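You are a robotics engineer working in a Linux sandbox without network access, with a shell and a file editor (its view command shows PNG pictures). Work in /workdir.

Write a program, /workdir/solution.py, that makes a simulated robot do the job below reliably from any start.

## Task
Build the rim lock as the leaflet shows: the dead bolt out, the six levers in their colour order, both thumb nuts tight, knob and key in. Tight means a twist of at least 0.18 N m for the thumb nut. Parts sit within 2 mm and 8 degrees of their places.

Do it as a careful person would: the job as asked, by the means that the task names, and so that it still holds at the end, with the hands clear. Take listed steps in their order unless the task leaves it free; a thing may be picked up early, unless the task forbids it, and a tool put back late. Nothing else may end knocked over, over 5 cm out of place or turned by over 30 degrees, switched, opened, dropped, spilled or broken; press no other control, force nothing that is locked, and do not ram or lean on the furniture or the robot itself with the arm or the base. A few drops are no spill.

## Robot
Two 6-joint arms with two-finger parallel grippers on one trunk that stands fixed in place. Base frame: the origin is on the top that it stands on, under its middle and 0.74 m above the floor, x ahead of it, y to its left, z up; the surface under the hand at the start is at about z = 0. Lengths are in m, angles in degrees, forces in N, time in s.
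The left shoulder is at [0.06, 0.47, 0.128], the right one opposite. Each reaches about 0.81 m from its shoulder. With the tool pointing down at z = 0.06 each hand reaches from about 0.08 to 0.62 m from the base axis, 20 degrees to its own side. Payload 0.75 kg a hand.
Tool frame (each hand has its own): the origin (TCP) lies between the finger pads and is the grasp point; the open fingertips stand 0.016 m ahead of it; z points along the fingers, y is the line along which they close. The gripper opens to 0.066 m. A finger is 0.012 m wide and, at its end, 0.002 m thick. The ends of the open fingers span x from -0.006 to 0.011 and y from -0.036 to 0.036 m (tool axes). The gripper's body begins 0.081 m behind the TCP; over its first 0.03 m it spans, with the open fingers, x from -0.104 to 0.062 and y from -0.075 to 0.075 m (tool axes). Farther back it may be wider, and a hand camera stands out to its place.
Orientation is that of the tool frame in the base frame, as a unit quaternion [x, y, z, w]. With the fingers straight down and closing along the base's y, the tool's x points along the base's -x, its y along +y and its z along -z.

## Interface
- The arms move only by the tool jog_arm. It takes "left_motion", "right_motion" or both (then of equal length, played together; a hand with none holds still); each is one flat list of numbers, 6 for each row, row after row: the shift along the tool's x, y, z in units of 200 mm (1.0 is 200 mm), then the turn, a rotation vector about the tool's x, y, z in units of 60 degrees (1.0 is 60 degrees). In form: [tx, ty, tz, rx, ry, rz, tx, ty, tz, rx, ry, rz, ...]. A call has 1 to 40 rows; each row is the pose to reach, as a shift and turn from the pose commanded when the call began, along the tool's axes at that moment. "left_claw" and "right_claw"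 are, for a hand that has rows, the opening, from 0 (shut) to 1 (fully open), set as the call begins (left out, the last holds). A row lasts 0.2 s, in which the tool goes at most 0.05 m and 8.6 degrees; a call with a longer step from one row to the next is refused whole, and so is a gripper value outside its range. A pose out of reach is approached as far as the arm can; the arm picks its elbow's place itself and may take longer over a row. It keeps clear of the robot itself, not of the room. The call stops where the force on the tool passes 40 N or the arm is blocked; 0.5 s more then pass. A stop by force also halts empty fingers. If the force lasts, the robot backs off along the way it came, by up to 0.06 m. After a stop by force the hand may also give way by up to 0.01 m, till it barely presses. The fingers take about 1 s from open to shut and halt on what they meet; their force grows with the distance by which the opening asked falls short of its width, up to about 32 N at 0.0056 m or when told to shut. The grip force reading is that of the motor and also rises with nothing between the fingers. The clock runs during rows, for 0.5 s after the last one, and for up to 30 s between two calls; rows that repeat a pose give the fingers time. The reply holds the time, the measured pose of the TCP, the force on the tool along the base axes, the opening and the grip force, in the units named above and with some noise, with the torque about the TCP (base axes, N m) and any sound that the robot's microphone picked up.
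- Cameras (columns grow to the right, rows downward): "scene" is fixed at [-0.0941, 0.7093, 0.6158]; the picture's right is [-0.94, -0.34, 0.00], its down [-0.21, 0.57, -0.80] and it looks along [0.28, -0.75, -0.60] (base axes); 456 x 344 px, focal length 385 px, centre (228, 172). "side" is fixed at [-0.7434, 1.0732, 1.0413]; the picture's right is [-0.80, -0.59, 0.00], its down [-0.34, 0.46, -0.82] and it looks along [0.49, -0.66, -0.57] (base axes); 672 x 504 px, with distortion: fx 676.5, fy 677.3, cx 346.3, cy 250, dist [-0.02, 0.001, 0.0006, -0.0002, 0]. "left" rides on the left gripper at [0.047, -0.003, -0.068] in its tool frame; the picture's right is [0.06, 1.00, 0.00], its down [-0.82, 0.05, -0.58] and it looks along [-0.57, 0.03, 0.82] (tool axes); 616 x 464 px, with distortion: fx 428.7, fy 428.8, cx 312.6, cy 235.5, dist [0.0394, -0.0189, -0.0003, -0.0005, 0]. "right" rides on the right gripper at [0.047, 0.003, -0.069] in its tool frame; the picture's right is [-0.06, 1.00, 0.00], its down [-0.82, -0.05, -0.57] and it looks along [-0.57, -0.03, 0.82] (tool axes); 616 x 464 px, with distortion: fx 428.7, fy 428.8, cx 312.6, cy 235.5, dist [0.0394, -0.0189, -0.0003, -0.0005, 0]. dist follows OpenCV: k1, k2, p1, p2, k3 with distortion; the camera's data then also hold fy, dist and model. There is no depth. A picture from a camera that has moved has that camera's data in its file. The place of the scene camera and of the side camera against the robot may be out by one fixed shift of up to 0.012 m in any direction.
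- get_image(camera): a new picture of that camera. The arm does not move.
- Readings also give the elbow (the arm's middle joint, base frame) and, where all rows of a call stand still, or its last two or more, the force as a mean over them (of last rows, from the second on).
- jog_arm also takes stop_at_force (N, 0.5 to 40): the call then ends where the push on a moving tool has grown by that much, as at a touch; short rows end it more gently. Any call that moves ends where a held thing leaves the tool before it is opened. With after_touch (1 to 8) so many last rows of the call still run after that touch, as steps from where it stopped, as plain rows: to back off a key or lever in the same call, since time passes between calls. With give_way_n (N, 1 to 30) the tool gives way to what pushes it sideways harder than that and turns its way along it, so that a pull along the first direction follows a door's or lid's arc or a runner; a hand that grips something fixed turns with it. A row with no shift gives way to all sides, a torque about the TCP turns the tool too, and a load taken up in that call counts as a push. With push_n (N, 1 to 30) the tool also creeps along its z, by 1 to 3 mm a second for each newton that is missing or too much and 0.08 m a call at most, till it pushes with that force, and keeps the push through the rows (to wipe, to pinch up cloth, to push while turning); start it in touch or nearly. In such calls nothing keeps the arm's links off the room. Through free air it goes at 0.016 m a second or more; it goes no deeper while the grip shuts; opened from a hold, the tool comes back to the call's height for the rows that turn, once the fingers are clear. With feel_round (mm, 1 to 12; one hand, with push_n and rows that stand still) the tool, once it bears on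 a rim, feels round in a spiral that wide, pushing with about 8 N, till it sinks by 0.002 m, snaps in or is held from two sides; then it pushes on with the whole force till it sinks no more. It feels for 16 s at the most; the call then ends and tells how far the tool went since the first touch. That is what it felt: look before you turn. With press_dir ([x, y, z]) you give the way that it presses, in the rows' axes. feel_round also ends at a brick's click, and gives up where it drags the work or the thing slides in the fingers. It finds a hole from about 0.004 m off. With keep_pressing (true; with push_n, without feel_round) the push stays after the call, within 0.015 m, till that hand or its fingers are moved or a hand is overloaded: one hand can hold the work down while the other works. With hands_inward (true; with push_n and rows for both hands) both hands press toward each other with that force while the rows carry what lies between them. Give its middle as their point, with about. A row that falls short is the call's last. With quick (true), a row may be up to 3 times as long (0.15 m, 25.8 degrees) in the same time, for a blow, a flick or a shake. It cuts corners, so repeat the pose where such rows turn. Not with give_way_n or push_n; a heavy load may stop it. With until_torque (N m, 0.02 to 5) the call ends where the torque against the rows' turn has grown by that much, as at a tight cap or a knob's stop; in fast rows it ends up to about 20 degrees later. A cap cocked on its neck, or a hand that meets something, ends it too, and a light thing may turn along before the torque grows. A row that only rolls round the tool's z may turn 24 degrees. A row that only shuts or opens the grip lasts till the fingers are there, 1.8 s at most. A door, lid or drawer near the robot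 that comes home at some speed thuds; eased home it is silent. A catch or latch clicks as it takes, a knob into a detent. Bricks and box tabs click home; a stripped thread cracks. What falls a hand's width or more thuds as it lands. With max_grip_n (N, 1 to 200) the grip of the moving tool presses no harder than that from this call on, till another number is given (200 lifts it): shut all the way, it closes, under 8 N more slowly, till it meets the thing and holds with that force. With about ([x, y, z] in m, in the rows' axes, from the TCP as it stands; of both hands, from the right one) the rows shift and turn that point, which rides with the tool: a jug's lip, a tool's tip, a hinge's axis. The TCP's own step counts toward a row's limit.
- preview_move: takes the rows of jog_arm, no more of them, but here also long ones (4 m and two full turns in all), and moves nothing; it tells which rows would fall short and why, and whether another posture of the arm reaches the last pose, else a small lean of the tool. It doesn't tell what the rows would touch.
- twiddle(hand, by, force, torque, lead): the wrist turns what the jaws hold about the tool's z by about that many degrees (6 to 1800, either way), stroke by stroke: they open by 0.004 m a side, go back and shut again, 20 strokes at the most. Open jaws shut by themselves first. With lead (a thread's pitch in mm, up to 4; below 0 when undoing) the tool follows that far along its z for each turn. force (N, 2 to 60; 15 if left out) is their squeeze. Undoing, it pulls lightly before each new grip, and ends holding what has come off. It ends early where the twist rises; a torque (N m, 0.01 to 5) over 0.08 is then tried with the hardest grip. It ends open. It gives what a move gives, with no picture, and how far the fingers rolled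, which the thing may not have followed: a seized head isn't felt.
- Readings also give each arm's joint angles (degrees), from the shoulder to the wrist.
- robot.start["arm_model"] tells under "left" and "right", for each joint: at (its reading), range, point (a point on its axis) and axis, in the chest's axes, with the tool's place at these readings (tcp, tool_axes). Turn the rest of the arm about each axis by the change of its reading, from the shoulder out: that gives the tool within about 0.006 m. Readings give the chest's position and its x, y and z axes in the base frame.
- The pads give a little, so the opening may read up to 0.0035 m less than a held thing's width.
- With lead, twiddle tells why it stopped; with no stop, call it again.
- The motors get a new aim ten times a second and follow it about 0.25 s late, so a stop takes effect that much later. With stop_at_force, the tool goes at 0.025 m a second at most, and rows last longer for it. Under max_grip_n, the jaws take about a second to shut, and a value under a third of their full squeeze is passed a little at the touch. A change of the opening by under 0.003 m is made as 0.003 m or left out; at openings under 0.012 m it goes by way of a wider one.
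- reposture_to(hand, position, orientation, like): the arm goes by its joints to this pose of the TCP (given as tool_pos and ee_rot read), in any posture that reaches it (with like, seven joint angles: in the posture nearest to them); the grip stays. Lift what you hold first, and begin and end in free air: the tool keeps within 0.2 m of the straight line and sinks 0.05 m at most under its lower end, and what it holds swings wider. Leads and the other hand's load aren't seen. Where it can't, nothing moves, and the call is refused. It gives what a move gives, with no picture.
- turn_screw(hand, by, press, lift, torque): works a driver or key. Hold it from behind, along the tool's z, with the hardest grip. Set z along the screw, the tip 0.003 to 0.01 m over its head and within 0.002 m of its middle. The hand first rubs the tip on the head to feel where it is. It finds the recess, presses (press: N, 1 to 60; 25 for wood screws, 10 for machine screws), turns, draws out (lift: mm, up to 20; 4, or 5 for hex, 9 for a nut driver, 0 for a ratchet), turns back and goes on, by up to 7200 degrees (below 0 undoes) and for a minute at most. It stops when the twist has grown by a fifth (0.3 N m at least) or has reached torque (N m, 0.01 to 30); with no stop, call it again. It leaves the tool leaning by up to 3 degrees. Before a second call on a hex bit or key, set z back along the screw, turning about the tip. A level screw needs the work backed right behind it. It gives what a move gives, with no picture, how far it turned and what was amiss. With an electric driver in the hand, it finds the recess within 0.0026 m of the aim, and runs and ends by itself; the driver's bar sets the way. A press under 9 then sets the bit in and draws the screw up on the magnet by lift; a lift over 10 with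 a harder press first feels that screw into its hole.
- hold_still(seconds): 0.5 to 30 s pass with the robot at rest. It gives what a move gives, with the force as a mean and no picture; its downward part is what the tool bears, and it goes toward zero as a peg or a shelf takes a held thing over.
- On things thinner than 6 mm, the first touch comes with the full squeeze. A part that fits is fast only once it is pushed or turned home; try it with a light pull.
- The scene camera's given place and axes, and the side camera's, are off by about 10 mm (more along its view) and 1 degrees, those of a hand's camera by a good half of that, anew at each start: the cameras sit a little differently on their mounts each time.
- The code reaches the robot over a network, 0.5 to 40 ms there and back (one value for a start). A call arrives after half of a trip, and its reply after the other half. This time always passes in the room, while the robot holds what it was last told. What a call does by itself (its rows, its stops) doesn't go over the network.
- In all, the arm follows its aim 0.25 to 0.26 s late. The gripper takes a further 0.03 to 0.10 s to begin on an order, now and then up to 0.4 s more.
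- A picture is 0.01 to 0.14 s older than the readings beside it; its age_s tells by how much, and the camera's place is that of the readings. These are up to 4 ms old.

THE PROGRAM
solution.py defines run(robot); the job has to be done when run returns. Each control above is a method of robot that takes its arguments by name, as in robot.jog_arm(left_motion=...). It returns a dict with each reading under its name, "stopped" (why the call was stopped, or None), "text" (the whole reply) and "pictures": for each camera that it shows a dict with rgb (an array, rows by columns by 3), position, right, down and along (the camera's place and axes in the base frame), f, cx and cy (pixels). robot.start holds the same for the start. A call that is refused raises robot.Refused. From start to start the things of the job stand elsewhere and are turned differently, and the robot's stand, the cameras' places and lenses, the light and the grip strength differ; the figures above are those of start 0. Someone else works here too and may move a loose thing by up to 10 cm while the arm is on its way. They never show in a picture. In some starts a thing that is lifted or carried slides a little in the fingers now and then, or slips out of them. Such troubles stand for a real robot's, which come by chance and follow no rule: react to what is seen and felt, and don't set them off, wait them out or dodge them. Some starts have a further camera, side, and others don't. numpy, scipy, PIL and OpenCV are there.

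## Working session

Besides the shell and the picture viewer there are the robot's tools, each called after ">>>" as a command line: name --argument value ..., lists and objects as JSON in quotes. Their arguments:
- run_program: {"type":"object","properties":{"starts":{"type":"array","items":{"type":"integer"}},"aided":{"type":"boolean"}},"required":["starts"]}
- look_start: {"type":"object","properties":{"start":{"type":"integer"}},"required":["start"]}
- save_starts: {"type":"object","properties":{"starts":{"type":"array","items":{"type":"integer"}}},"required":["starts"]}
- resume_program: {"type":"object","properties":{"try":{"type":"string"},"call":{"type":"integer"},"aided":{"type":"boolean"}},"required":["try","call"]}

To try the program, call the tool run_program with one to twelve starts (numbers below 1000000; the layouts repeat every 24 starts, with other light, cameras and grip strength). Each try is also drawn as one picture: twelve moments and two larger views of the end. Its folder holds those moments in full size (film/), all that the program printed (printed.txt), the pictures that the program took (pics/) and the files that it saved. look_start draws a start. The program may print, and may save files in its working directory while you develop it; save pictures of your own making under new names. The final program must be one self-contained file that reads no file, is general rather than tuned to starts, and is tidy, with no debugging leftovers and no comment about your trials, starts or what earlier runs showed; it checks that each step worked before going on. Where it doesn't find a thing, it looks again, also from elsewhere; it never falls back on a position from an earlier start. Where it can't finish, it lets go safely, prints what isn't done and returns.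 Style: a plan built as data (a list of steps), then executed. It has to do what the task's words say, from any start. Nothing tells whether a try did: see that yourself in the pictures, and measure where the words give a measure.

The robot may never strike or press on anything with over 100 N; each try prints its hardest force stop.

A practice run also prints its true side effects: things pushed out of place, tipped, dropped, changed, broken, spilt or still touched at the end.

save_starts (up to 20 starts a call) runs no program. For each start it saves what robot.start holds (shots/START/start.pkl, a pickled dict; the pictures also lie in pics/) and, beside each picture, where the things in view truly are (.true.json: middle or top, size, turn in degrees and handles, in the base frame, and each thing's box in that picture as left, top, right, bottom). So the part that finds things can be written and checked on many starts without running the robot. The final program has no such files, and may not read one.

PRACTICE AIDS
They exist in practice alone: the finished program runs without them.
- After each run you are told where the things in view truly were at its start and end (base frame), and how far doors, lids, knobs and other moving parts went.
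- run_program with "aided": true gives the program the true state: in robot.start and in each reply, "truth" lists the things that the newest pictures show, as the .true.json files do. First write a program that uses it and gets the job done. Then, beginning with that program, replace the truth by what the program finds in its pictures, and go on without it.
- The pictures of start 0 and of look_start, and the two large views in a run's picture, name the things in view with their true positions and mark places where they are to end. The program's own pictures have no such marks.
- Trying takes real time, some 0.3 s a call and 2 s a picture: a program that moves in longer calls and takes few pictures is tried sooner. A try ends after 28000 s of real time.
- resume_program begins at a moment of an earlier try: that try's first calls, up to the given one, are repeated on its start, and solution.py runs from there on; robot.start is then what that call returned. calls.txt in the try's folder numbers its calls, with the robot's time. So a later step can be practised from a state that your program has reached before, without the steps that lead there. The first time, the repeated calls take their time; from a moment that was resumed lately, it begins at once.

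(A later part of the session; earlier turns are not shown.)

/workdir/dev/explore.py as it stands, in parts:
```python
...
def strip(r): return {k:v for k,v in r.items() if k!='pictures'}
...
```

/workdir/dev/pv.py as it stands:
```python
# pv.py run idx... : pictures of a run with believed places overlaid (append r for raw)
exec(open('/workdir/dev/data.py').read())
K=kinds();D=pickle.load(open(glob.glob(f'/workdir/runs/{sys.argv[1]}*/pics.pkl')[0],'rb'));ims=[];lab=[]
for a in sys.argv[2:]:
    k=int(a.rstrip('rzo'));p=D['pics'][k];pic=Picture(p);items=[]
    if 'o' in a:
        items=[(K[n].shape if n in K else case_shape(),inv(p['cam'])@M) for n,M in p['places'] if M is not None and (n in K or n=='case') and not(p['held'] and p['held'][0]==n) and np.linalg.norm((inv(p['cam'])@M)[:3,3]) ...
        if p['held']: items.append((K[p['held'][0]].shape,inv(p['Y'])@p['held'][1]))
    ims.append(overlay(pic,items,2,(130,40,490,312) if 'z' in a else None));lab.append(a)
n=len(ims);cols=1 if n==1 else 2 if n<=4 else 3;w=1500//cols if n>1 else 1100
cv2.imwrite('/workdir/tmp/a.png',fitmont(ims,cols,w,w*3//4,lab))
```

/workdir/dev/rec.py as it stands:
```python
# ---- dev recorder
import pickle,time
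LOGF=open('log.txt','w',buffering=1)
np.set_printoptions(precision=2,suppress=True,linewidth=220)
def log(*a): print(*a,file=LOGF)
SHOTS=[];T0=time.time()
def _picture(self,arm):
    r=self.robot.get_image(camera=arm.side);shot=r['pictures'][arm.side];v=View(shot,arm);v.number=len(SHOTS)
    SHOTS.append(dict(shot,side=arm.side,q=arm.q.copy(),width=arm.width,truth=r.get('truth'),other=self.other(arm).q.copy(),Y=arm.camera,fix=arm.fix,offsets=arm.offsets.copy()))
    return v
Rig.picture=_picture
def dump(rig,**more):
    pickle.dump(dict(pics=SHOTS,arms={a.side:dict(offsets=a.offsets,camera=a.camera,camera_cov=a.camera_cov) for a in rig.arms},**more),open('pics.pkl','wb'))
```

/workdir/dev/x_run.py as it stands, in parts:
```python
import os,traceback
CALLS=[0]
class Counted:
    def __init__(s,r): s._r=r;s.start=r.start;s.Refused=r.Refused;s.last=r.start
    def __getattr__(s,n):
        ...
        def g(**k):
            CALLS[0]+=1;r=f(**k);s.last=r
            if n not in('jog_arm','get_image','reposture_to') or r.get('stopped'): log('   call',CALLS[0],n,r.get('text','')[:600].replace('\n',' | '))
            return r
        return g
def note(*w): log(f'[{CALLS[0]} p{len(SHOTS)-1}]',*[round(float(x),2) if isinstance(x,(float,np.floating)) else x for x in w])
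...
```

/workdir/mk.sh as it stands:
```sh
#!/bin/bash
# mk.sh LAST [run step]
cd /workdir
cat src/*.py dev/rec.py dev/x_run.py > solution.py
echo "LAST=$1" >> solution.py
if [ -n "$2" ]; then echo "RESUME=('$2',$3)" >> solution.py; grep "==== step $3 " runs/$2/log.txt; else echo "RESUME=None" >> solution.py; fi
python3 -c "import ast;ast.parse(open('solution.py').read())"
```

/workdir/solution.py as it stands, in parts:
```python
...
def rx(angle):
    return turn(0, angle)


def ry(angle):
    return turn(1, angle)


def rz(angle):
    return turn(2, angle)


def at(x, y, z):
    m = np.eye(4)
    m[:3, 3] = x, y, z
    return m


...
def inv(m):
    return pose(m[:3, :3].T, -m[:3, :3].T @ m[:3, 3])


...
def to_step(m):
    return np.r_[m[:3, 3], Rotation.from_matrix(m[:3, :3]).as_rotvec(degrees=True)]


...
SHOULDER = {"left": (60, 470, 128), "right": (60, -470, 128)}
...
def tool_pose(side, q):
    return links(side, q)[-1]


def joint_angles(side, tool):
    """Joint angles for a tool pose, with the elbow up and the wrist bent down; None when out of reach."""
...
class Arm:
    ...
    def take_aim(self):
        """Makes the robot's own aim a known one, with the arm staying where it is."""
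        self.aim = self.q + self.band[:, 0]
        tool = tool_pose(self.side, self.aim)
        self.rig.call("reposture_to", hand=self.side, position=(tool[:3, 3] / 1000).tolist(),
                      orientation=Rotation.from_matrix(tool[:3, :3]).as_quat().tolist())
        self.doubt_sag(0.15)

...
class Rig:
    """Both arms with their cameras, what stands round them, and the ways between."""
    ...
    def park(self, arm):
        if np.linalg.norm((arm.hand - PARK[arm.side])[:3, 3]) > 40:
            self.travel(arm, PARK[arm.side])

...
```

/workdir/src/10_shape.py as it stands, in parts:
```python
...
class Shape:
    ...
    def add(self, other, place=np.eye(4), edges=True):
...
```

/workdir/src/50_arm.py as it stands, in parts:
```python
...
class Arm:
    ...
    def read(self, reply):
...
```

```bash
cd /workdir && cat runs/016_start0/log.txt | cut -c1-110
```

```text
==== step 3 blue lever call 152 cpu 1 real 113
[152 p-1] move left 0.27 38 30 0 [ 52.6   -0.    15.15   0.   180.     0.  ]
[155 p0] blue lever 0.98 129 [-0.41 -0.13 -0.35 -0.1   0.21 -0.09]
[162 p0] before grip [-0.19 -0.28  0.67  0.03 -0.18 -0.05]
[164 p0] after grip [-0.06 -0.53  0.62  0.12 -0.12 -0.15] 22.9
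[165 p0] lifted 22.9 [ 0.7  0.1 -3.2]
[167 p1] case 0.62 242 [ 0.6  -0.31  0.33 -0.07  0.19 -0.26]
[167 p1] dead bolt 0.77 120 [-0.11  0.11  0.03  0.02  0.01 -0.14]
[167 p1] in hand 0.89 115 [ 0.11  0.02 -0.   -0.2   0.15 -0.44]
[169 p1] over [ -0.09   0.   -17.16   0.45   0.06   0.04]
[170 p1]   lower 0 [  0.55  -0.01 -12.77   0.39   0.25   0.03] [ 0.4 -2.8  0.7]
[171 p1]   lower 0 [  0.3    0.03 -11.25   0.35   0.41   0.05] [-0.3 -0.2  1.8]
[172 p1]   lower 0 [ 0.29  0.02 -8.31  0.21  0.63  0.08] [ 0.5 -1.4  0.5]
[173 p1]   lower 0 [ 0.13 -0.08 -3.77  0.01  1.05  0.05] [ 0.1 -0.4  1.1]
[174 p1]   lower 0 [-0.06  0.46  0.42  0.08  0.75  0.1 ] [-1.8  5.3  3.8]
[178 p2] case 0.64 246 [-0.03  0.13  0.12  0.04 -0.04 -0.03]
[178 p2] blue lever 0.85 133 [ 0.18 -0.14  0.15  0.15  0.4   0.94]
==== step 4 black lever call 178 cpu 1 real 157
[178 p2] move left 0.36 38 30 0 [ 52.6   -0.    15.15   0.   180.     0.  ]
[181 p3] black lever 0.92 125 [-0.42 -0.35 -0.46 -0.22  0.08 -0.08]
[184 p3] before grip [ 0.43  0.66  0.35  0.05  0.08 -0.13]
[186 p3] after grip [ 1.15  0.77  1.14  0.02  0.38 -0.04] 22.9
[187 p3] lifted 22.9 [ 0.1 -0.7 -3.1]
[189 p4] case 0.57 219 [ 0.53 -0.3   0.35  0.01  0.14 -0.33]
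[189 p4] dead bolt 0.74 130 [-0.01 -0.08  0.03  0.01 -0.01  0.19]
[189 p4] in hand 0.86 114 [ 0.09 -0.04 -0.06 -0.23 -0.01  0.39]
[193 p4] over [ -0.04   0.13 -16.29  -0.07   0.4    0.07]
[194 p4]   lower 0 [  2.32   0.21 -11.76  -0.19   0.12   0.15] [ 0.9 -3.5  0.1]
[195 p4]   lower 0 [ 1.03  0.34 -9.29 -0.22  0.69  0.1 ] [ 0.6 -4.   0.1]
[196 p4]   lower 0 [ 0.07 -0.14 -6.85 -0.46  1.14  0.09] [ 0.8 -2.6  0.3]
[197 p4]   lower 0 [-0.12  0.04 -3.98 -0.44  1.15  0.09] [-0.8  1.6  1.2]
[198 p4]   lower 0 [-0.34  0.2  -3.25 -0.44  1.16  0.11] [-1.5  1.4  1.1]
[200 p4]   lower 1 [ 1.6  -0.25  0.78 -0.57  1.09  0.04] [-0.4 -1.2  0.2]
[204 p5] case 0.63 266 [-1.8   0.17 -0.06  0.02 -0.05  0.13]
[204 p5] black lever 0.85 123 [-0.46  0.15  0.05 -0.02  0.28 -0.36]
==== step 5 green lever call 204 cpu 2 real 235
[204 p5] move left 0.42 38 30 0 [ 52.6   -0.    15.15   0.   180.     0.  ]
[207 p6] green lever 0.9 140 [ 0.21 -0.68 -0.07 -0.2   0.19  0.01]
[211 p6] before grip [-0.81 -0.09 -0.69  0.03  0.31  0.03]
[213 p6] after grip [-0.82 -0.16 -0.7   0.02  0.29  0.07] 22.9
[214 p6] lifted 22.9 [-0.3 -0.2 -1.7]
[216 p7] case 0.63 237 [-1.1  -0.34  0.09 -0.05  0.18 -0.22]
[216 p7] dead bolt 0.78 115 [-0.06 -0.03  0.04  0.    0.02 -0.09]
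[216 p7] in hand 0.92 114 [ 0.46 -0.02  0.41 -0.31  0.1  -0.14]
[217 p7] over [  0.37   0.21 -13.76   0.22  -0.13   0.08]
[218 p7]   lower 0 [ 1.57  0.48 -9.2   0.19 -0.05  0.17] [ 0.  -1.8  0.4]
[219 p7]   lower 0 [ 0.16 -0.33 -7.45 -0.03  0.42  0.01] [ 0.2 -1.3  1.6]
[220 p7]   lower 0 [ 0.59  0.1  -6.04  0.05  0.45 -0.01] [-0.6 -2.8  0.8]
[221 p7]   lower 0 [-0.16  0.13 -6.   -0.    0.63  0.01] [ 0.2 -0.1  1. ]
[223 p7]   lower 1 [ 0.54 -0.1  -1.55 -0.06  0.84 -0.34] [ 0.6 -3.2 -1.1]
[224 p7]   lower 0 [ 0.46 -0.1  -1.26 -0.1   0.86 -0.23] [ 0.7 -2.6  0.7]
[226 p7]   lower 1 [ 0.42  0.44 -0.53  0.02  1.38  0.24] [ 0.7 -3.2  2.7]
[230 p8] case 0.63 285 [-0.17  0.06  0.25  0.03 -0.1   0.19]
[230 p8] green lever 0.89 135 [-0.38 -0.01 -0.05 -0.03  0.26 -0.62]
==== step 6 purple lever call 230 cpu 3 real 339
[230 p8] move left 0.32 38 30 0 [ 52.6   -0.    15.15   0.   180.     0.  ]
[233 p9] purple lever 0.97 130 [-0.54 -0.07 -0.22 -0.07  0.17 -0.06]
[238 p9] before grip [ 0.74 -0.15  0.37  0.39  0.06 -0.22]
[240 p9] after grip [ 0.74 -0.15  0.37  0.39  0.06 -0.22] 22.9
[241 p9] lifted 22.9 [-0.3  0.2 -2.4]
[243 p10] case 0.63 234 [-1.25 -0.39  0.36 -0.11  0.26 -0.04]
[243 p10] dead bolt 0.74 126 [-0.02 -0.1   0.03 -0.03  0.01  0.  ]
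[243 p10] in hand 0.84 114 [ 0.09  0.02 -0.04 -0.17  0.44 -0.14]
[244 p10] over [ 0.14 -0.74 -9.29 -0.98 -0.94  0.13]
[245 p10]   lower 0 [ 0.61 -0.02 -4.53 -0.87 -0.64  0.12] [ 1.7 -3.3  0.3]
[246 p10]   lower 0 [-0.02  0.4  -1.09 -0.83 -0.23  0.09] [ 1.7 -2.5  0.5]
[247 p10]   lower 0 [-0.17  0.38 -0.88 -0.84 -0.19  0.09] [ 1.3 -0.3  0.2]
[249 p10]   lower 1 [ 0.29  0.02  0.61 -0.9   0.15 -0.18] [-0.7  3.9  1.3]
[253 p11] case 0.64 268 [ 0.06  0.07 -0.07  0.19 -0.11  0.12]
[253 p11] purple lever 0.86 127 [-0.13 -0.2   0.06  0.29  0.56 -0.43]
==== step 7 key bush call 253 cpu 4 real 431
[256 p12] key bush 0.71 100 [ 0.29  0.09 -0.23 -0.58  0.97 -2.95]
[259 p13] key bush 0.85 92 [-0.31 -0.27  1.18 -0.03  0.61 -0.3 ]
[259 p13] move right 1.21 27.9 19.9 0 [ -3.6   0.   18.9 180.    0.    0. ]
[263 p14] key bush 0.77 107 [-0.37 -0.14 -0.77  0.15  0.57  0.28]
[267 p14] before grip [ 0.72 -0.34  0.02 -0.18 -0.07 -0.05]
[269 p14] after grip [ 0.56 -0.39 -0.06 -0.16 -0.1  -0.11] 12.8
[270 p14] lifted 12.8 [-0.4 -0.8 -3.5]
[273 p15] case 0.61 313 [-1.48  0.08  0.3  -0.    0.02 -0.03]
[273 p15] in hand 0.75 64 [ 0.24  0.03 -0.36  0.43 -1.65 -0.15]
[281 p15] over [ -0.15  -0.14 -21.57   2.1   -0.66  -0.1 ]
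[282 p15]   lower 0 [ -1.23   0.26 -17.48   2.09  -0.79  -0.38] [0.6 3.3 0.7]
[283 p15]   lower 0 [ -0.49   0.29 -15.32   2.    -1.23  -0.9 ] [0.5 1.5 1.7]
[284 p15]   lower 0 [ -0.32   0.04 -13.28   1.93  -1.49  -1.28] [0.3 2.1 1.5]
[285 p15]   lower 0 [-0.13  0.22 -7.52  2.05 -1.22 -1.26] [ 0.3 -1.8  1.3]
[286 p15]   lower 0 [-0.14  0.16 -2.96  2.02 -0.96 -1.11] [-0.7 -1.   2.3]
[287 p15]   lower 0 [-0.38  0.12 -0.84  1.97 -1.15 -1.31] [0.8 1.9 3.1]
[288 p15]   lower 0 [-0.29  0.13 -0.87  1.97 -1.2  -1.31] [-0.4  0.8  4.7]
[290 p15]   lower 1 [-0.39 -0.17 -0.74  1.65 -1.83 -1.64] [-0.5  0.3  5.8]
[292 p15]   lower 2 [-0.05 -1.38 -0.62  1.61 -1.95 -1.6 ] [-0.5 -2.9  4.9]
[296 p16] case 0.6 525 [ 0.16 -0.48 -0.11  0.03 -0.5   0.22]
[296 p16] key bush 0.77 92 [ 0.43 -0.24  0.27 -0.57  0.51  0.56]
==== step 8 packing washer call 296 cpu 7 real 567
[296 p16] move right 1.52 30 22 3 [ -3.6    0.    15.65 180.     0.     0.  ]
[300 p17] packing washer 0.82 129 [ 0.31  0.28 -0.68  0.14 -0.11  0.21]
[303 p17] before grip [-0.56 -0.5  -0.66  0.01 -0.78  0.13]
[305 p17] after grip [-0.8  -0.38 -0.68  0.03 -0.88  0.05] 14.2
[306 p17] lifted 14.2 [-0.1 -0.4 -2.7]
[308 p18] case 0.61 291 [-1.04 -0.26  0.32  0.22 -0.09 -0.05]
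[308 p18] in hand 0.71 81 [ 0.01  0.06  0.1  -0.69 -1.83  0.11]
[316 p18] over [ 1.53 -0.81 -9.02 -0.39 -1.59 -0.2 ]
[317 p18]   lower 0 [-1.05 -0.16 -5.11 -0.3  -1.2  -0.24] [ 1.   0.7 -0.1]
[318 p18]   lower 0 [ 1.02 -0.69 -5.1  -0.41 -1.76 -0.71] [1.2 3.3 0.5]
[320 p18]   lower 1 [-0.7   0.35 -0.62 -0.52 -1.84 -0.48] [-0.1  1.8  0.5]
[324 p19] case 0.61 466 [ 0.1  -0.16 -0.21  0.1  -0.1   0.07]
[324 p19] packing washer 0.77 102 [ 0.31  0.05  0.05 -0.11 -0.34  0.04]
==== step 9 latch call 324 cpu 8 real 694
[324 p19] move right 3.53 40 32 9.5 [ 11.4   0.   30.2 180.    0.    0. ]
[327 p20] latch 0.66 581 [ 0.01  0.3  -1.1  -0.12  0.07  0.13]
[331 p20] before grip [-0.29  0.08 -0.35 -0.32 -0.71 -0.02]
[333 p20] after grip [-0.19 -0.08 -0.27 -0.48 -0.7  -0.15] 25.4
[334 p20] lifted 25.4 [ 0.1 -0.3 -3.6]
[336 p21] case 0.58 636 [-0.69 -0.34  0.28 -0.04 -0.19  0.17]
[336 p21] in hand 0.7 518 [ 0.2  -0.24  0.04  0.35 -0.08 -0.15]
[337 p21] over [  0.     0.7  -25.9   -0.53  -0.25   0.24]
[338 p21]   lower 0 [ -1.17   0.89 -22.07  -0.64  -0.33   0.18] [2.3 3.5 4.1]
[339 p21]   lower 0 [ -0.07   0.27 -21.71  -1.04  -0.55   0.11] [ 0.  -2.6  4.4]
[341 p21]   lower 1 [  0.22   0.27 -21.75  -1.22  -0.5    0.12] [-0.7 -1.9  1.8]
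[343 p21]   lower 2 [ -0.28   0.77 -21.62  -1.38  -0.23   0.14] [ 0.  -0.3  3.3]
[345 p21]   lower 3 [  0.29   0.33 -17.9   -1.69   0.06   0.3 ] [ 0.9  0.5 -0.4]
[346 p21]   lower 0 [ -0.69  -0.04 -12.69  -1.82   0.57   0.08] [ 0.7 -0.4 -0.4]
[347 p21]   lower 0 [-0.84  0.07 -7.56 -2.06  0.06  0.15] [ 2.1  5.8 -0.3]
[351 p22] case 0.58 885 [ 0.25  0.78  0.15 -0.08  0.07  0.02]
[351 p22] latch 0.74 495 [-0.52 -0.32 -1.18  0.3   1.01  0.74]
==== step 10 latch spring call 351 cpu 9 real 796
[351 p22] move right 0.45 23 15 0 [ -3.6   0.   14.4 180.    0.    0. ]
[354 p23] latch spring 0.45 106 [-0.92  0.76 -3.25 -0.   -0.76 -1.43]
[357 p23] before grip [ 0.81 -0.56  0.38  0.02 -0.13  0.54]
[359 p23] after grip [ 0.49 -0.49  0.4  -0.08 -0.19  0.93] 7.7
[360 p23] lifted 7.7 [-0.3  0.  -2.8]
[362 p24] case 0.62 117 [-0.2   0.47  0.38  0.33 -0.01  0.56]
[362 p24] in hand 0.46 79 [-0.94 -0.05 -0.11  0.05 -0.68 -1.21]
[370 p24] over [ 1.13  0.02 -9.73  0.37 -0.56 -0.17]
[371 p24]   lower 0 [-0.39  0.21 -5.14  0.33 -0.53 -0.41] [ 0.2  5.  -0.2]
[372 p24]   lower 0 [-0.18  0.33 -1.11  0.28 -0.88 -0.73] [1.9 5.  0.4]
[373 p24]   lower 0 [-0.36  0.05 -0.35  0.18 -0.9  -0.83] [1.5 4.1 1.3]
[377 p25] case 0.67 336 [-0.57  0.06 -0.15 -0.56 -0.18 -0.3 ]
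[377 p25] latch spring 0.43 90 [ 1.25  0.71  0.08 -0.02  1.04  0.47]
==== step 11 follower call 377 cpu 9 real 838
[379 p26] follower 0.78 226 [-0.55  0.53 -0.44 -1.14  0.1  -0.05]
[382 p27] follower 0.73 247 [-0.19 -0.2   0.01  0.03 -0.18 -0.03]
[382 p27] move right 0.48 30.5 22.5 0 [ -0.    -3.6   31.4  127.28 127.28   0.  ]
[386 p28] follower 0.79 224 [ 0.03  0.1  -0.27 -0.24  0.16  0.04]
[389 p28] before grip [-1.21 -0.78  0.68  0.17 -1.48  0.27]
[391 p28] after grip [-2.87 -1.17  1.19  0.06 -1.83  0.29] 14.8
[392 p28] lifted 14.8 [-0.8 -0.8 -3.4]
[395 p29] case 0.46 549 [-0.52  0.45  0.38  0.13 -0.34  0.31]
[395 p29] in hand 0.85 139 [-0.16 -0.02  0.43 -0.08  0.23  0.28]
[400 p29] over [  0.34  -0.41 -19.59  -0.65  -0.16  -0.07]
[401 p29]   lower 0 [  1.37  -0.55 -18.54  -0.69  -0.34  -0.09] [-0.4  0.   1.2]
[402 p29]   lower 0 [  1.84  -0.66 -18.55  -0.72  -0.44  -0.09] [0.7 1.1 1.7]
[404 p29]   lower 1 [ -2.39  -0.09 -12.82  -0.52   0.77   0.15] [-0.5 -4.3 -0.5]
[405 p29]   lower 0 [  1.48  -1.34 -12.14  -0.8   -0.13   0.13] [0.2 0.4 1.8]
[407 p29]   lower 1 [ 0.39 -0.01 -8.41 -0.45  0.33  0.17] [0.1 1.1 0. ]
[408 p29]   lower 0 [-0.62  0.59 -2.16 -0.52  0.02  0.02] [1.3 3.8 2.6]
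[409 p29]   lower 0 [ 0.23  0.17 -0.28 -0.6  -0.25 -0.01] [ 0.  -2.1  0.6]
[413 p30] case 0.47 690 [-0.15 -0.03 -0.21 -0.08 -0.29  0.14]
[413 p30] follower 0.71 213 [ 0.13 -0.44 -0.31 -0.15  0.42 -0.3 ]
==== step 12 cover call 413 cpu 11 real 884
[413 p30] move left 0.17 42 34 0 [ 11.6  28.   21.9   0.  180.    0. ]
[418 p31] cover 0.78 408 [-0.24 -0.28 -1.24  0.44  0.15  0.09]
[421 p31] before grip [-0.23  0.54 -0.02  0.03  0.11  0.  ]
[423 p31] after grip [-0.4   0.74  0.08 -0.02  0.04 -0.01] 27.5
[424 p31] lifted 27.5 [-0.2 -1.  -5.5]
[426 p32] case 0.0 0 [0. 0. 0. 0. 0. 0.]
[426 p32] in hand 0.65 307 [-0.05  0.04 -0.02 -0.26 -0.32  0.07]
[427 p32] over [  0.56   0.1  -15.95  -0.13  -0.03  -0.03]
[428 p32]   lower 0 [  0.92  -0.04 -13.18  -0.25   0.    -0.08] [ 1.7 -2.3 -1.9]
[429 p32]   lower 0 [  1.09   0.12 -11.48  -0.25   0.06  -0.07] [ 0.2 -1.4 -2. ]
[430 p32]   lower 0 [  0.85   0.03 -10.65  -0.27   0.13  -0.08] [-0.3 -1.2 -0.3]
[432 p32]   lower 1 [ 0.98 -0.68 -7.17 -0.35  0.34 -0.25] [-0.1 -0.6 -2.2]
[433 p32]   lower 0 [ 0.46 -0.33 -3.81 -0.28  0.84  0.17] [ 0.5 -2.  -0.3]
[434 p32]   lower 0 [ 0.23 -0.08 -1.29 -0.24  1.07  0.12] [ 0.1 -0.6 -0.3]
[435 p32]   lower 0 [ 0.07 -0.03 -0.73 -0.27  1.14  0.13] [ 1.3 -1.4  0.2]
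[437 p32]   lower 1 [ 0.41 -0.28  0.28 -0.37  1.14  0.19] [-0.2 -3.   4.2]
[441 p33] case 0.61 115 [ 0.11  0.5   0.06 -0.43  0.06 -0.42]
[441 p33] cover 0.74 406 [-1.21 -0.2  -0.09  0.9   0.03  0.34]
==== step 13 thumb nut call 441 cpu 11 real 982
[444 p34] thumb nut 0.88 166 [ 1.15 -0.23 -0.96 -0.99 -1.63  0.18]
[447 p35] thumb nut 0.9 178 [-0.64  0.28  1.49  0.43  1.55 -0.  ]
[447 p35] move right 0.22 38.9 30.9 0 [  0.    0.   21.4 180.    0.    0. ]
[451 p36] thumb nut 0.7 174 [-0.35  0.07  0.51 -0.47  0.14  0.38]
[464 p36] before grip [-6.28 -0.69 15.52  0.41 -2.38 -0.14]
[466 p36] after grip [-9.26 -2.66 32.04  0.36 -3.54 -0.29] 0.0
Traceback (most recent call last):
  File "solution.py", line 1695, in run
    b.carry_out(step)
    ~~~~~~~~~~~^^^^^^
  File "solution.py", line 1638, in carry_out
    self.take(part, move)
    ~~~~~~~~~^^^^^^^^^^^^
  File "solution.py", line 1540, in take
    raise Snag(f"the fingers did not close on the {part.name} as they should")
<run_path>.Snag: the fingers did not close on the thumb nut as they should

cpu 12.206033689 real 1002.2935020923615
```

```bash
cd /workdir && python3 dev/pv.py 016 15 16 18 19 21 22 23o 24o 25o && cp tmp/a.png tmp/b.png && python3 dev/pv.py 016 29 30 32 33 34 36; sed -n 448,468p runs/016_start0/calls.txt | tr '\n' ';'
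```

```text
448 706.9 s reposture_to;449 711.5 s jog_arm;450 712.8 s jog_arm;451 712.9 s get_image;452 714.1 s jog_arm;453 715.1 s jog_arm;454 716.1 s jog_arm;455 717.2 s jog_arm;456 718.2 s jog_arm;457 718.9 s jog_arm;458 720.0 s jog_arm;459 721.2 s jog_arm;460 722.4 s jog_arm;461 723.5 s jog_arm;462 724.6 s jog_arm;463 725.8 s jog_arm;464 726.9 s jog_arm;465 728.1 s jog_arm;466 730.2 s jog_arm;467 731.4 s jog_arm;468 733.3 s jog_arm;
```

View /workdir/tmp/b.png

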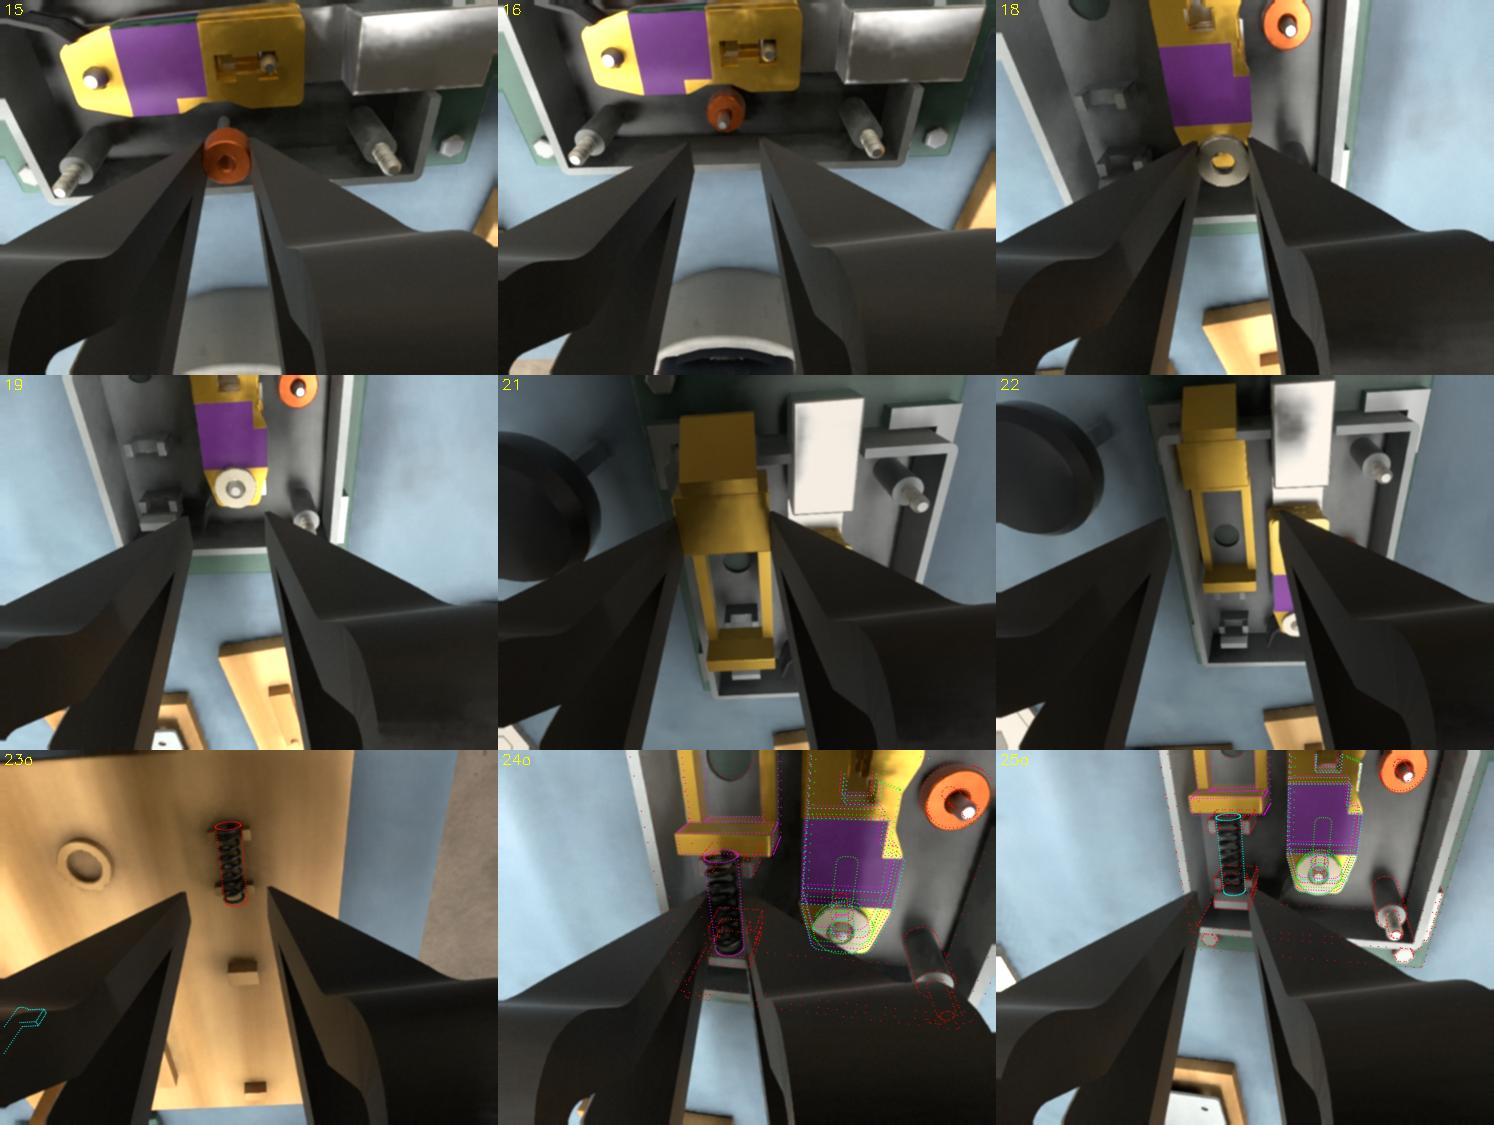

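View /workdir/tmp/a.png

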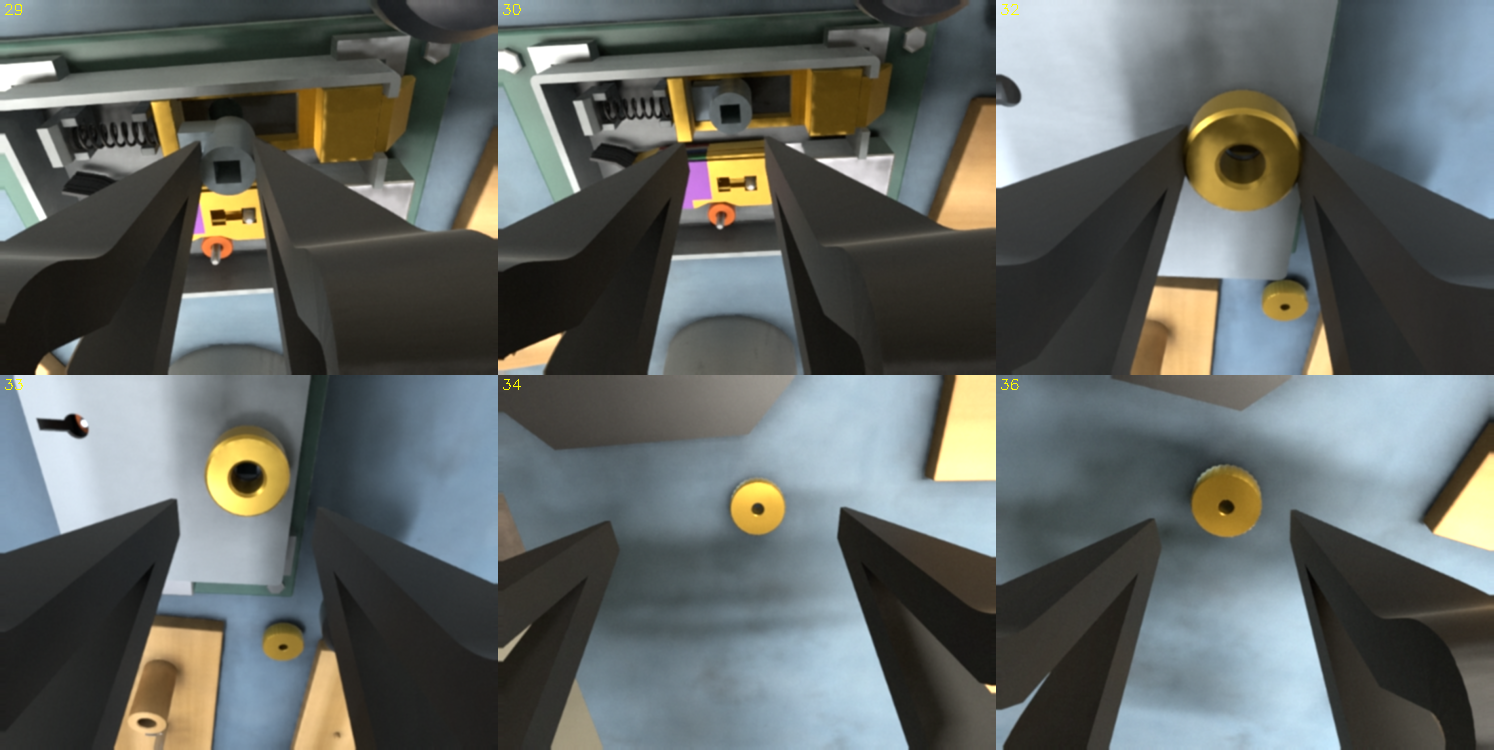

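```bash
cd /workdir && python3 - <<'EOF'
def sub(f,a,b):
    s=open(f).read();assert s.count(a)==1,(f,a,s.count(a));open(f,'w').write(s.replace(a,b))
sub('dev/x_run.py','''            if n not in('jog_arm','get_image','reposture_to') or r.get('stopped'): log('   call',CALLS[0],n,r.get('text','')[:600].replace('\\n',' | '))
''','''            t=' | '.join(l for l in r.get('text','').split('\\n') if l.strip() and not l.startswith(('left_','right_','chest','time_s')))
            TEXTS.write(f'{CALLS[0]} {n} {r.get("text")}\\n')
            if n!='get_image' and (t not in PLAIN or r.get('stopped')): log('   call',CALLS[0],n,r.get('stopped'),t[:400]);PLAIN.add(t)
''')
sub('dev/x_run.py','CALLS=[0]\n','CALLS=[0];PLAIN=set();TEXTS=open("texts.txt","w",buffering=1)\n')
EOF
./mk.sh 14 016_start0 13
```

```text
==== step 13 thumb nut call 441 cpu 11 real 982
```

>>> resume_program --try "016_start0" --call 441

```text
start 0: the program ran to its end; ended at 735 s after 28 calls; force stops 0; side effects: none; picture: runs/017_start0/film.png
truly, at the start (base frame, m): dead bolt middle [0.041, -0.192, 0.031], turned -94.0 degrees; red-marked lever middle [0.099, 0.195, 0.021], turned -79.0 degrees; white-marked lever middle [0.024, 0.28, 0.021], turned -79.0 degrees; blue-marked lever middle [0.156, 0.206, 0.021], turned -79.0 degrees; black-marked lever middle [0.081, 0.291, 0.021], turned -79.0 degrees; green-marked lever middle [0.042, 0.184, 0.021], turned -79.0 degrees; purple-marked lever middle [0.137, 0.302, 0.021], turned -79.0 degrees; key bush middle [0.262, -0.268, 0.017], turned 88.0 degrees; latch bolt middle [0.097, -0.197, 0.029], turned -94.0 degrees; knob follower middle [0.132, -0.358, 0.012], turned 155.0 degrees; latch spring middle [0.035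, -0.298, 0.016], turned 176.0 degrees; rim lock cover middle [0.276, 0.269, 0.03], turned -86.0 degrees; door knob middle [0.263, -0.068, 0.034], turned -87.0 degrees; pipe key middle [0.157, -0.23, 0.042], turned -94.0 degrees; thumb nut middle [0.239, -0.138, 0.007], turned 15.0 degrees; thumb nut middle [0.194, -0.426, 0.007], turned -40.0 degrees
truly, at the end (base frame, m): dead bolt middle [0.176, -0.026, 0.022], turned -90.0 degrees; white-marked lever middle [0.179, 0.005, 0.018], turned -88.0 degrees; blue-marked lever middle [0.179, 0.005, 0.02], turned -88.0 degrees; black-marked lever middle [0.179, 0.005, 0.022], turned -89.0 degrees; green-marked lever middle [0.179, 0.005, 0.025], turned -89.0 degrees; purple-marked lever middle [0.179, 0.005, 0.027], turned -90.0 degrees; key bush middle [0.153, -0.008, 0.016], turned -115.0 degrees; latch bolt middle [0.21, -0.038, 0.032], turned -86.0 degrees; knob follower middle [0.207, -0.012, 0.031], turned -91.0 degrees; latch spring middle [0.215, 0.02, 0.028], turned -114.0 degrees; rim lock cover middle [0.182, -0.009, 0.051], turned -90.0 degrees; door knob middle [0.263, -0.068, 0.034], turned -87.0 degrees; pipe key middle [0.157, -0.23, 0.042], turned -94.0 degrees; thumb nut middle [0.239, -0.138, 0.007], turned 15.0 degrees; thumb nut middle [0.194, -0.426, 0.007], turned -40.0 degrees; nut board middle [0.292, -0.236, 0.008], turned -91.0 degrees
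```

```bash
cd /workdir && cat runs/017_start0/log.txt | cut -c1-420 | head -40; grep -A22 "^456 " runs/017_start0/texts.txt
```

```text
==== step 13 thumb nut call 441 cpu 1 real 947
   call 442 jog_arm None left joints allow a turn about the tool's z of: [210.0, -130.0]
   call 443 jog_arm None right joints allow a turn about the tool's z of: [10.0, -20.0]
[444 p0] thumb nut 0.87 166 [ 0.96  0.   -0.77 -0.54 -1.3  -0.33]
   call 445 jog_arm None right joints allow a turn about the tool's z of: [320.0, -20.0]
   call 446 jog_arm None right joints allow a turn about the tool's z of: [330.0, -20.0]
[447 p1] thumb nut 0.9 178 [-0.56  0.27  1.31  0.07  1.37  0.23]
[447 p1] move right 0.22 38.9 30.9 0 [  0.    0.   21.4 180.    0.    0. ]
   call 448 reposture_to None 
   call 449 jog_arm None right joints allow a turn about the tool's z of: [50.0, -20.0]
   call 450 jog_arm None right joints allow a turn about the tool's z of: [30.0, -10.0]
[451 p2] thumb nut 0.71 174 [-0.32 -0.28  0.46 -0.48  0.19  0.14]
   call 452 jog_arm None right hand out of reach, approached as far as the arm can: row 3 (row 3: the arm would meet the robot's body; short by 0.005 m and 0.0 degrees) | right joints allow a turn about the tool's z of: [20.0, 0.0]
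   call 453 jog_arm None right joints allow a turn about the tool's z of: [30.0, 0.0]
   call 456 jog_arm None right hand out of reach, approached as far as the arm can: row 2 (row 2: the arm would meet the robot's body; short by 0.007 m and 0.0 degrees) | right joints allow a turn about the tool's z of: [20.0, 0.0]
   call 457 jog_arm None right hand out of reach, approached as far as the arm can: row 1 (row 1: the arm would meet the robot's body; short by 0.005 m and 1.0 degrees) | right joints allow a turn about the tool's z of: [20.0, 0.0]
   call 458 jog_arm None right joints allow a turn about the tool's z of: [20.0, 0.0]
[464 p2] before grip [-4.   -0.09 16.39 -0.06 -1.55 -0.2 ]
   call 466 jog_arm None right joints allow a turn about the tool's z of: [170.0, -170.0]
[466 p2] after grip [-6.77 -1.76 31.94 -0.06 -2.4  -0.41] 0.0
   call 468 jog_arm None right joints allow a turn about the tool's z of: [40.0, -20.0]
Traceback (most recent call last):
  File "solution.py", line 1697, in run
    b.carry_out(step)
    ~~~~~~~~~~~^^^^^^
  File "solution.py", line 1638, in carry_out
    self.take(part, move)
    ~~~~~~~~~^^^^^^^^^^^^
  File "solution.py", line 1540, in take
    raise Snag(f"the fingers did not close on the {part.name} as they should")
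<run_path>.Snag: the fingers did not close on the thumb nut as they should

cpu 2.002622989 real 966.8059833049774
456 jog_arm time_s: 718.1
left_tool_pos: [0.203, 0.3327, 0.2367]
left_ee_rot: [0.046, 0.998, -0.018, 0.026]
left_contact_force: [1.2, -1.2, 1.2]
left_wrist_torque: [-0.02, -0.05, -0.01]
left_grip_width: 0.0335
left_gripper_force: 0.0
left_joint angles: [44.3, -33.0, 0.0, 118.4, -0.4, 91.0, 39.0]
left_elbow: [-0.021, 0.549, 0.412]
right_tool_pos: [0.192, -0.4311, 0.039]
right_ee_rot: [-0.186, 0.982, -0.025, -0.018]
right_contact_force: [0.7, -0.2, 1.2]
right_wrist_torque: [-0.05, 0.06, 0.0]
right_grip_width: 0.0385
right_gripper_force: 0.1
right_joint angles: [19.9, -28.9, 0.0, 156.1, -2.9, 55.5, 0.1]
right_elbow: [-0.0269, -0.5019, 0.4191]
right hand out of reach, approached as far as the arm can: row 2 (row 2: the arm would meet the robot's body; short by 0.007 m and 0.0 degrees)
right joints allow a turn about the tool's z of: [20.0, 0.0]
chest position: [-0.0001, -0.0, 0.128]
chest axes: [[1.0, 0.0, 0.0], [0.0, 1.0, 0.0], [0.0, 0.0, 1.0]]
457 jog_arm time_s: 718.9
left_tool_pos: [0.203, 0.3327, 0.2367]
```

```bash
cd /workdir && cat > dev/x_prev.py <<'EOF'
def run(robot):
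    rig=Rig(robot);rng=np.random.default_rng(1);out=[]
    for arm in rig.arms: arm.take_aim()
    for arm in rig.arms: rig.park(arm)
    for n in range(520):
        arm=rig.arms[n%2];sg=1-2*(n%2);back=inv(tool_pose(arm.side,arm.aim))
        for _ in range(100):
            pole=n%4>1
            c=np.array([0,0.]) if pole else np.array(SHOULDER[arm.side][:2],float)
            th=np.radians(rng.uniform(-50,100) if pole else rng.uniform(-115,20))*sg;d=np.array([np.cos(th),np.sin(th)])
            R=rz(rng.uniform(0,360))@ry(rng.choice([0,0,rng.uniform(-35,50)]))@rx(180);z=rng.uniform(15,70)
            P=[at(*(c+d*r),z)@R for r in(260,180,140,100,60)]
            qs=[joint_angles(arm.side,p) for p in P]
            if min(map(joint_room,qs[:3]))>3: break
        way=[tool_pose(arm.side,q) for q in np.linspace(arm.aim,qs[0],6)[1:]]+P[1:]
        rows=[to_step(back@p)/np.repeat([200,60],3) for p in way]
        try: r=robot.preview_move(**{arm.side+'_motion':np.ravel(rows).tolist()});t=r['text']
        except robot.Refused as e: t='REFUSED '+str(e)
        if n<6: log(n,list(r.keys()),t)
        out.append((arm.side,pole,P,t))
    pickle.dump(out,open('prev.pkl','wb'));log(time.time()-T0)
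EOF
cat src/*.py dev/rec.py dev/x_prev.py > solution.py
```

```text
(no output)
```

>>> run_program --starts '[0]' --aided true

```text
start 0: the program ran to its end; ended at 29 s after 524 calls; force stops 0; side effects: none; picture: runs/018_start0/film.png
truly, at the start (base frame, m): dead bolt middle [0.041, -0.192, 0.031], turned -94.0 degrees; red-marked lever middle [0.099, 0.195, 0.021], turned -79.0 degrees; white-marked lever middle [0.024, 0.28, 0.021], turned -79.0 degrees; blue-marked lever middle [0.156, 0.206, 0.021], turned -79.0 degrees; black-marked lever middle [0.081, 0.291, 0.021], turned -79.0 degrees; green-marked lever middle [0.042, 0.184, 0.021], turned -79.0 degrees; purple-marked lever middle [0.137, 0.302, 0.021], turned -79.0 degrees; key bush middle [0.262, -0.268, 0.017], turned 88.0 degrees; latch bolt middle [0.097, -0.197, 0.029], turned -94.0 degrees; knob follower middle [0.132, -0.358, 0.012], turned 155.0 degrees; latch spring middle [0.035, -0.298, 0.016], turned 176.0 degrees; rim lock cover middle [0.276, 0.269, 0.03], turned -86.0 degrees; door knob middle [0.263, -0.068, 0.034], turned -87.0 degrees; pipe key middle [0.157, -0.23, 0.042], turned -94.0 degrees; thumb nut middle [0.239, -0.138, 0.007], turned 15.0 degrees; thumb nut middle [0.194, -0.426, 0.007], turned -40.0 degrees
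truly, at the end (base frame, m): dead bolt middle [0.041, -0.192, 0.031], turned -94.0 degrees; red-marked lever middle [0.099, 0.195, 0.021], turned -79.0 degrees; white-marked lever middle [0.024, 0.28, 0.021], turned -79.0 degrees; blue-marked lever middle [0.156, 0.206, 0.021], turned -79.0 degrees; black-marked lever middle [0.081, 0.291, 0.021], turned -79.0 degrees; green-marked lever middle [0.042, 0.184, 0.021], turned -79.0 degrees; purple-marked lever middle [0.137, 0.302, 0.021], turned -79.0 degrees; key bush middle [0.262, -0.268, 0.017], turned 88.0 degrees; latch bolt middle [0.097, -0.197, 0.029], turned -94.0 degrees; knob follower middle [0.132, -0.358, 0.012], turned 155.0 degrees; latch spring middle [0.035, -0.298, 0.016], turned 176.0 degrees; rim lock cover middle [0.276, 0.269, 0.03], turned -86.0 degrees; door knob middle [0.263, -0.068, 0.034], turned -87.0 degrees; pipe key middle [0.157, -0.23, 0.042], turned -94.0 degrees; thumb nut middle [0.239, -0.138, 0.007], turned 15.0 degrees; thumb nut middle [0.194, -0.426, 0.007], turned -40.0 degrees
```

```bash
cd /workdir && cat runs/018_start0/log.txt | cut -c1-900; tail -2 runs/018_start0/calls.txt
```

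```text
0 ['stopped', 'text', 'left hand would fall short', 'truth', 'pictures'] left hand would fall short: row 5, 6, 7, 8, 9 (row 5: joint 6 at its end (1 is at the shoulder); short by 0.007 m and 40.0 degrees; no clear posture reaches the last pose from here)
1 ['stopped', 'text', 'right hand would fall short', 'truth', 'pictures'] right hand would fall short: row 7, 8, 9 (row 7: the arm would meet the robot's body; short by 0.026 m and 0.0 degrees; no clear posture reaches the last pose from here)
2 ['stopped', 'text', 'left hand would fall short', 'truth', 'pictures'] left hand would fall short: row 9 (row 9: the arm would meet the robot's body; short by 0.014 m and 0.0 degrees; no clear posture reaches the last pose from here)
3 ['stopped', 'text', 'right hand would fall short', 'truth', 'pictures'] right hand would fall short: row 9 (row 9: the arm would meet the robot's body; short by 0.041 m and 0.0 degrees; no clear posture reaches the last pose from here)
4 ['stopped', 'text', 'left hand would fall short', 'truth', 'pictures'] left hand would fall short: row 7, 8, 9 (row 7: the arm would meet the robot's body; short by 0.009 m and 0.0 degrees; no clear posture reaches the last pose from here)
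5 ['stopped', 'text', 'right hand would fall short', 'truth', 'pictures'] right hand would fall short: row 4, 5, 6, 7, 8, 9 (row 4: joint 6 at its end (1 is at the shoulder); short by 0.012 m and 64.0 degrees; no clear posture reaches the last pose from here)
62.78265619277954
523 29.1 s preview_move
524 29.1 s preview_move
```

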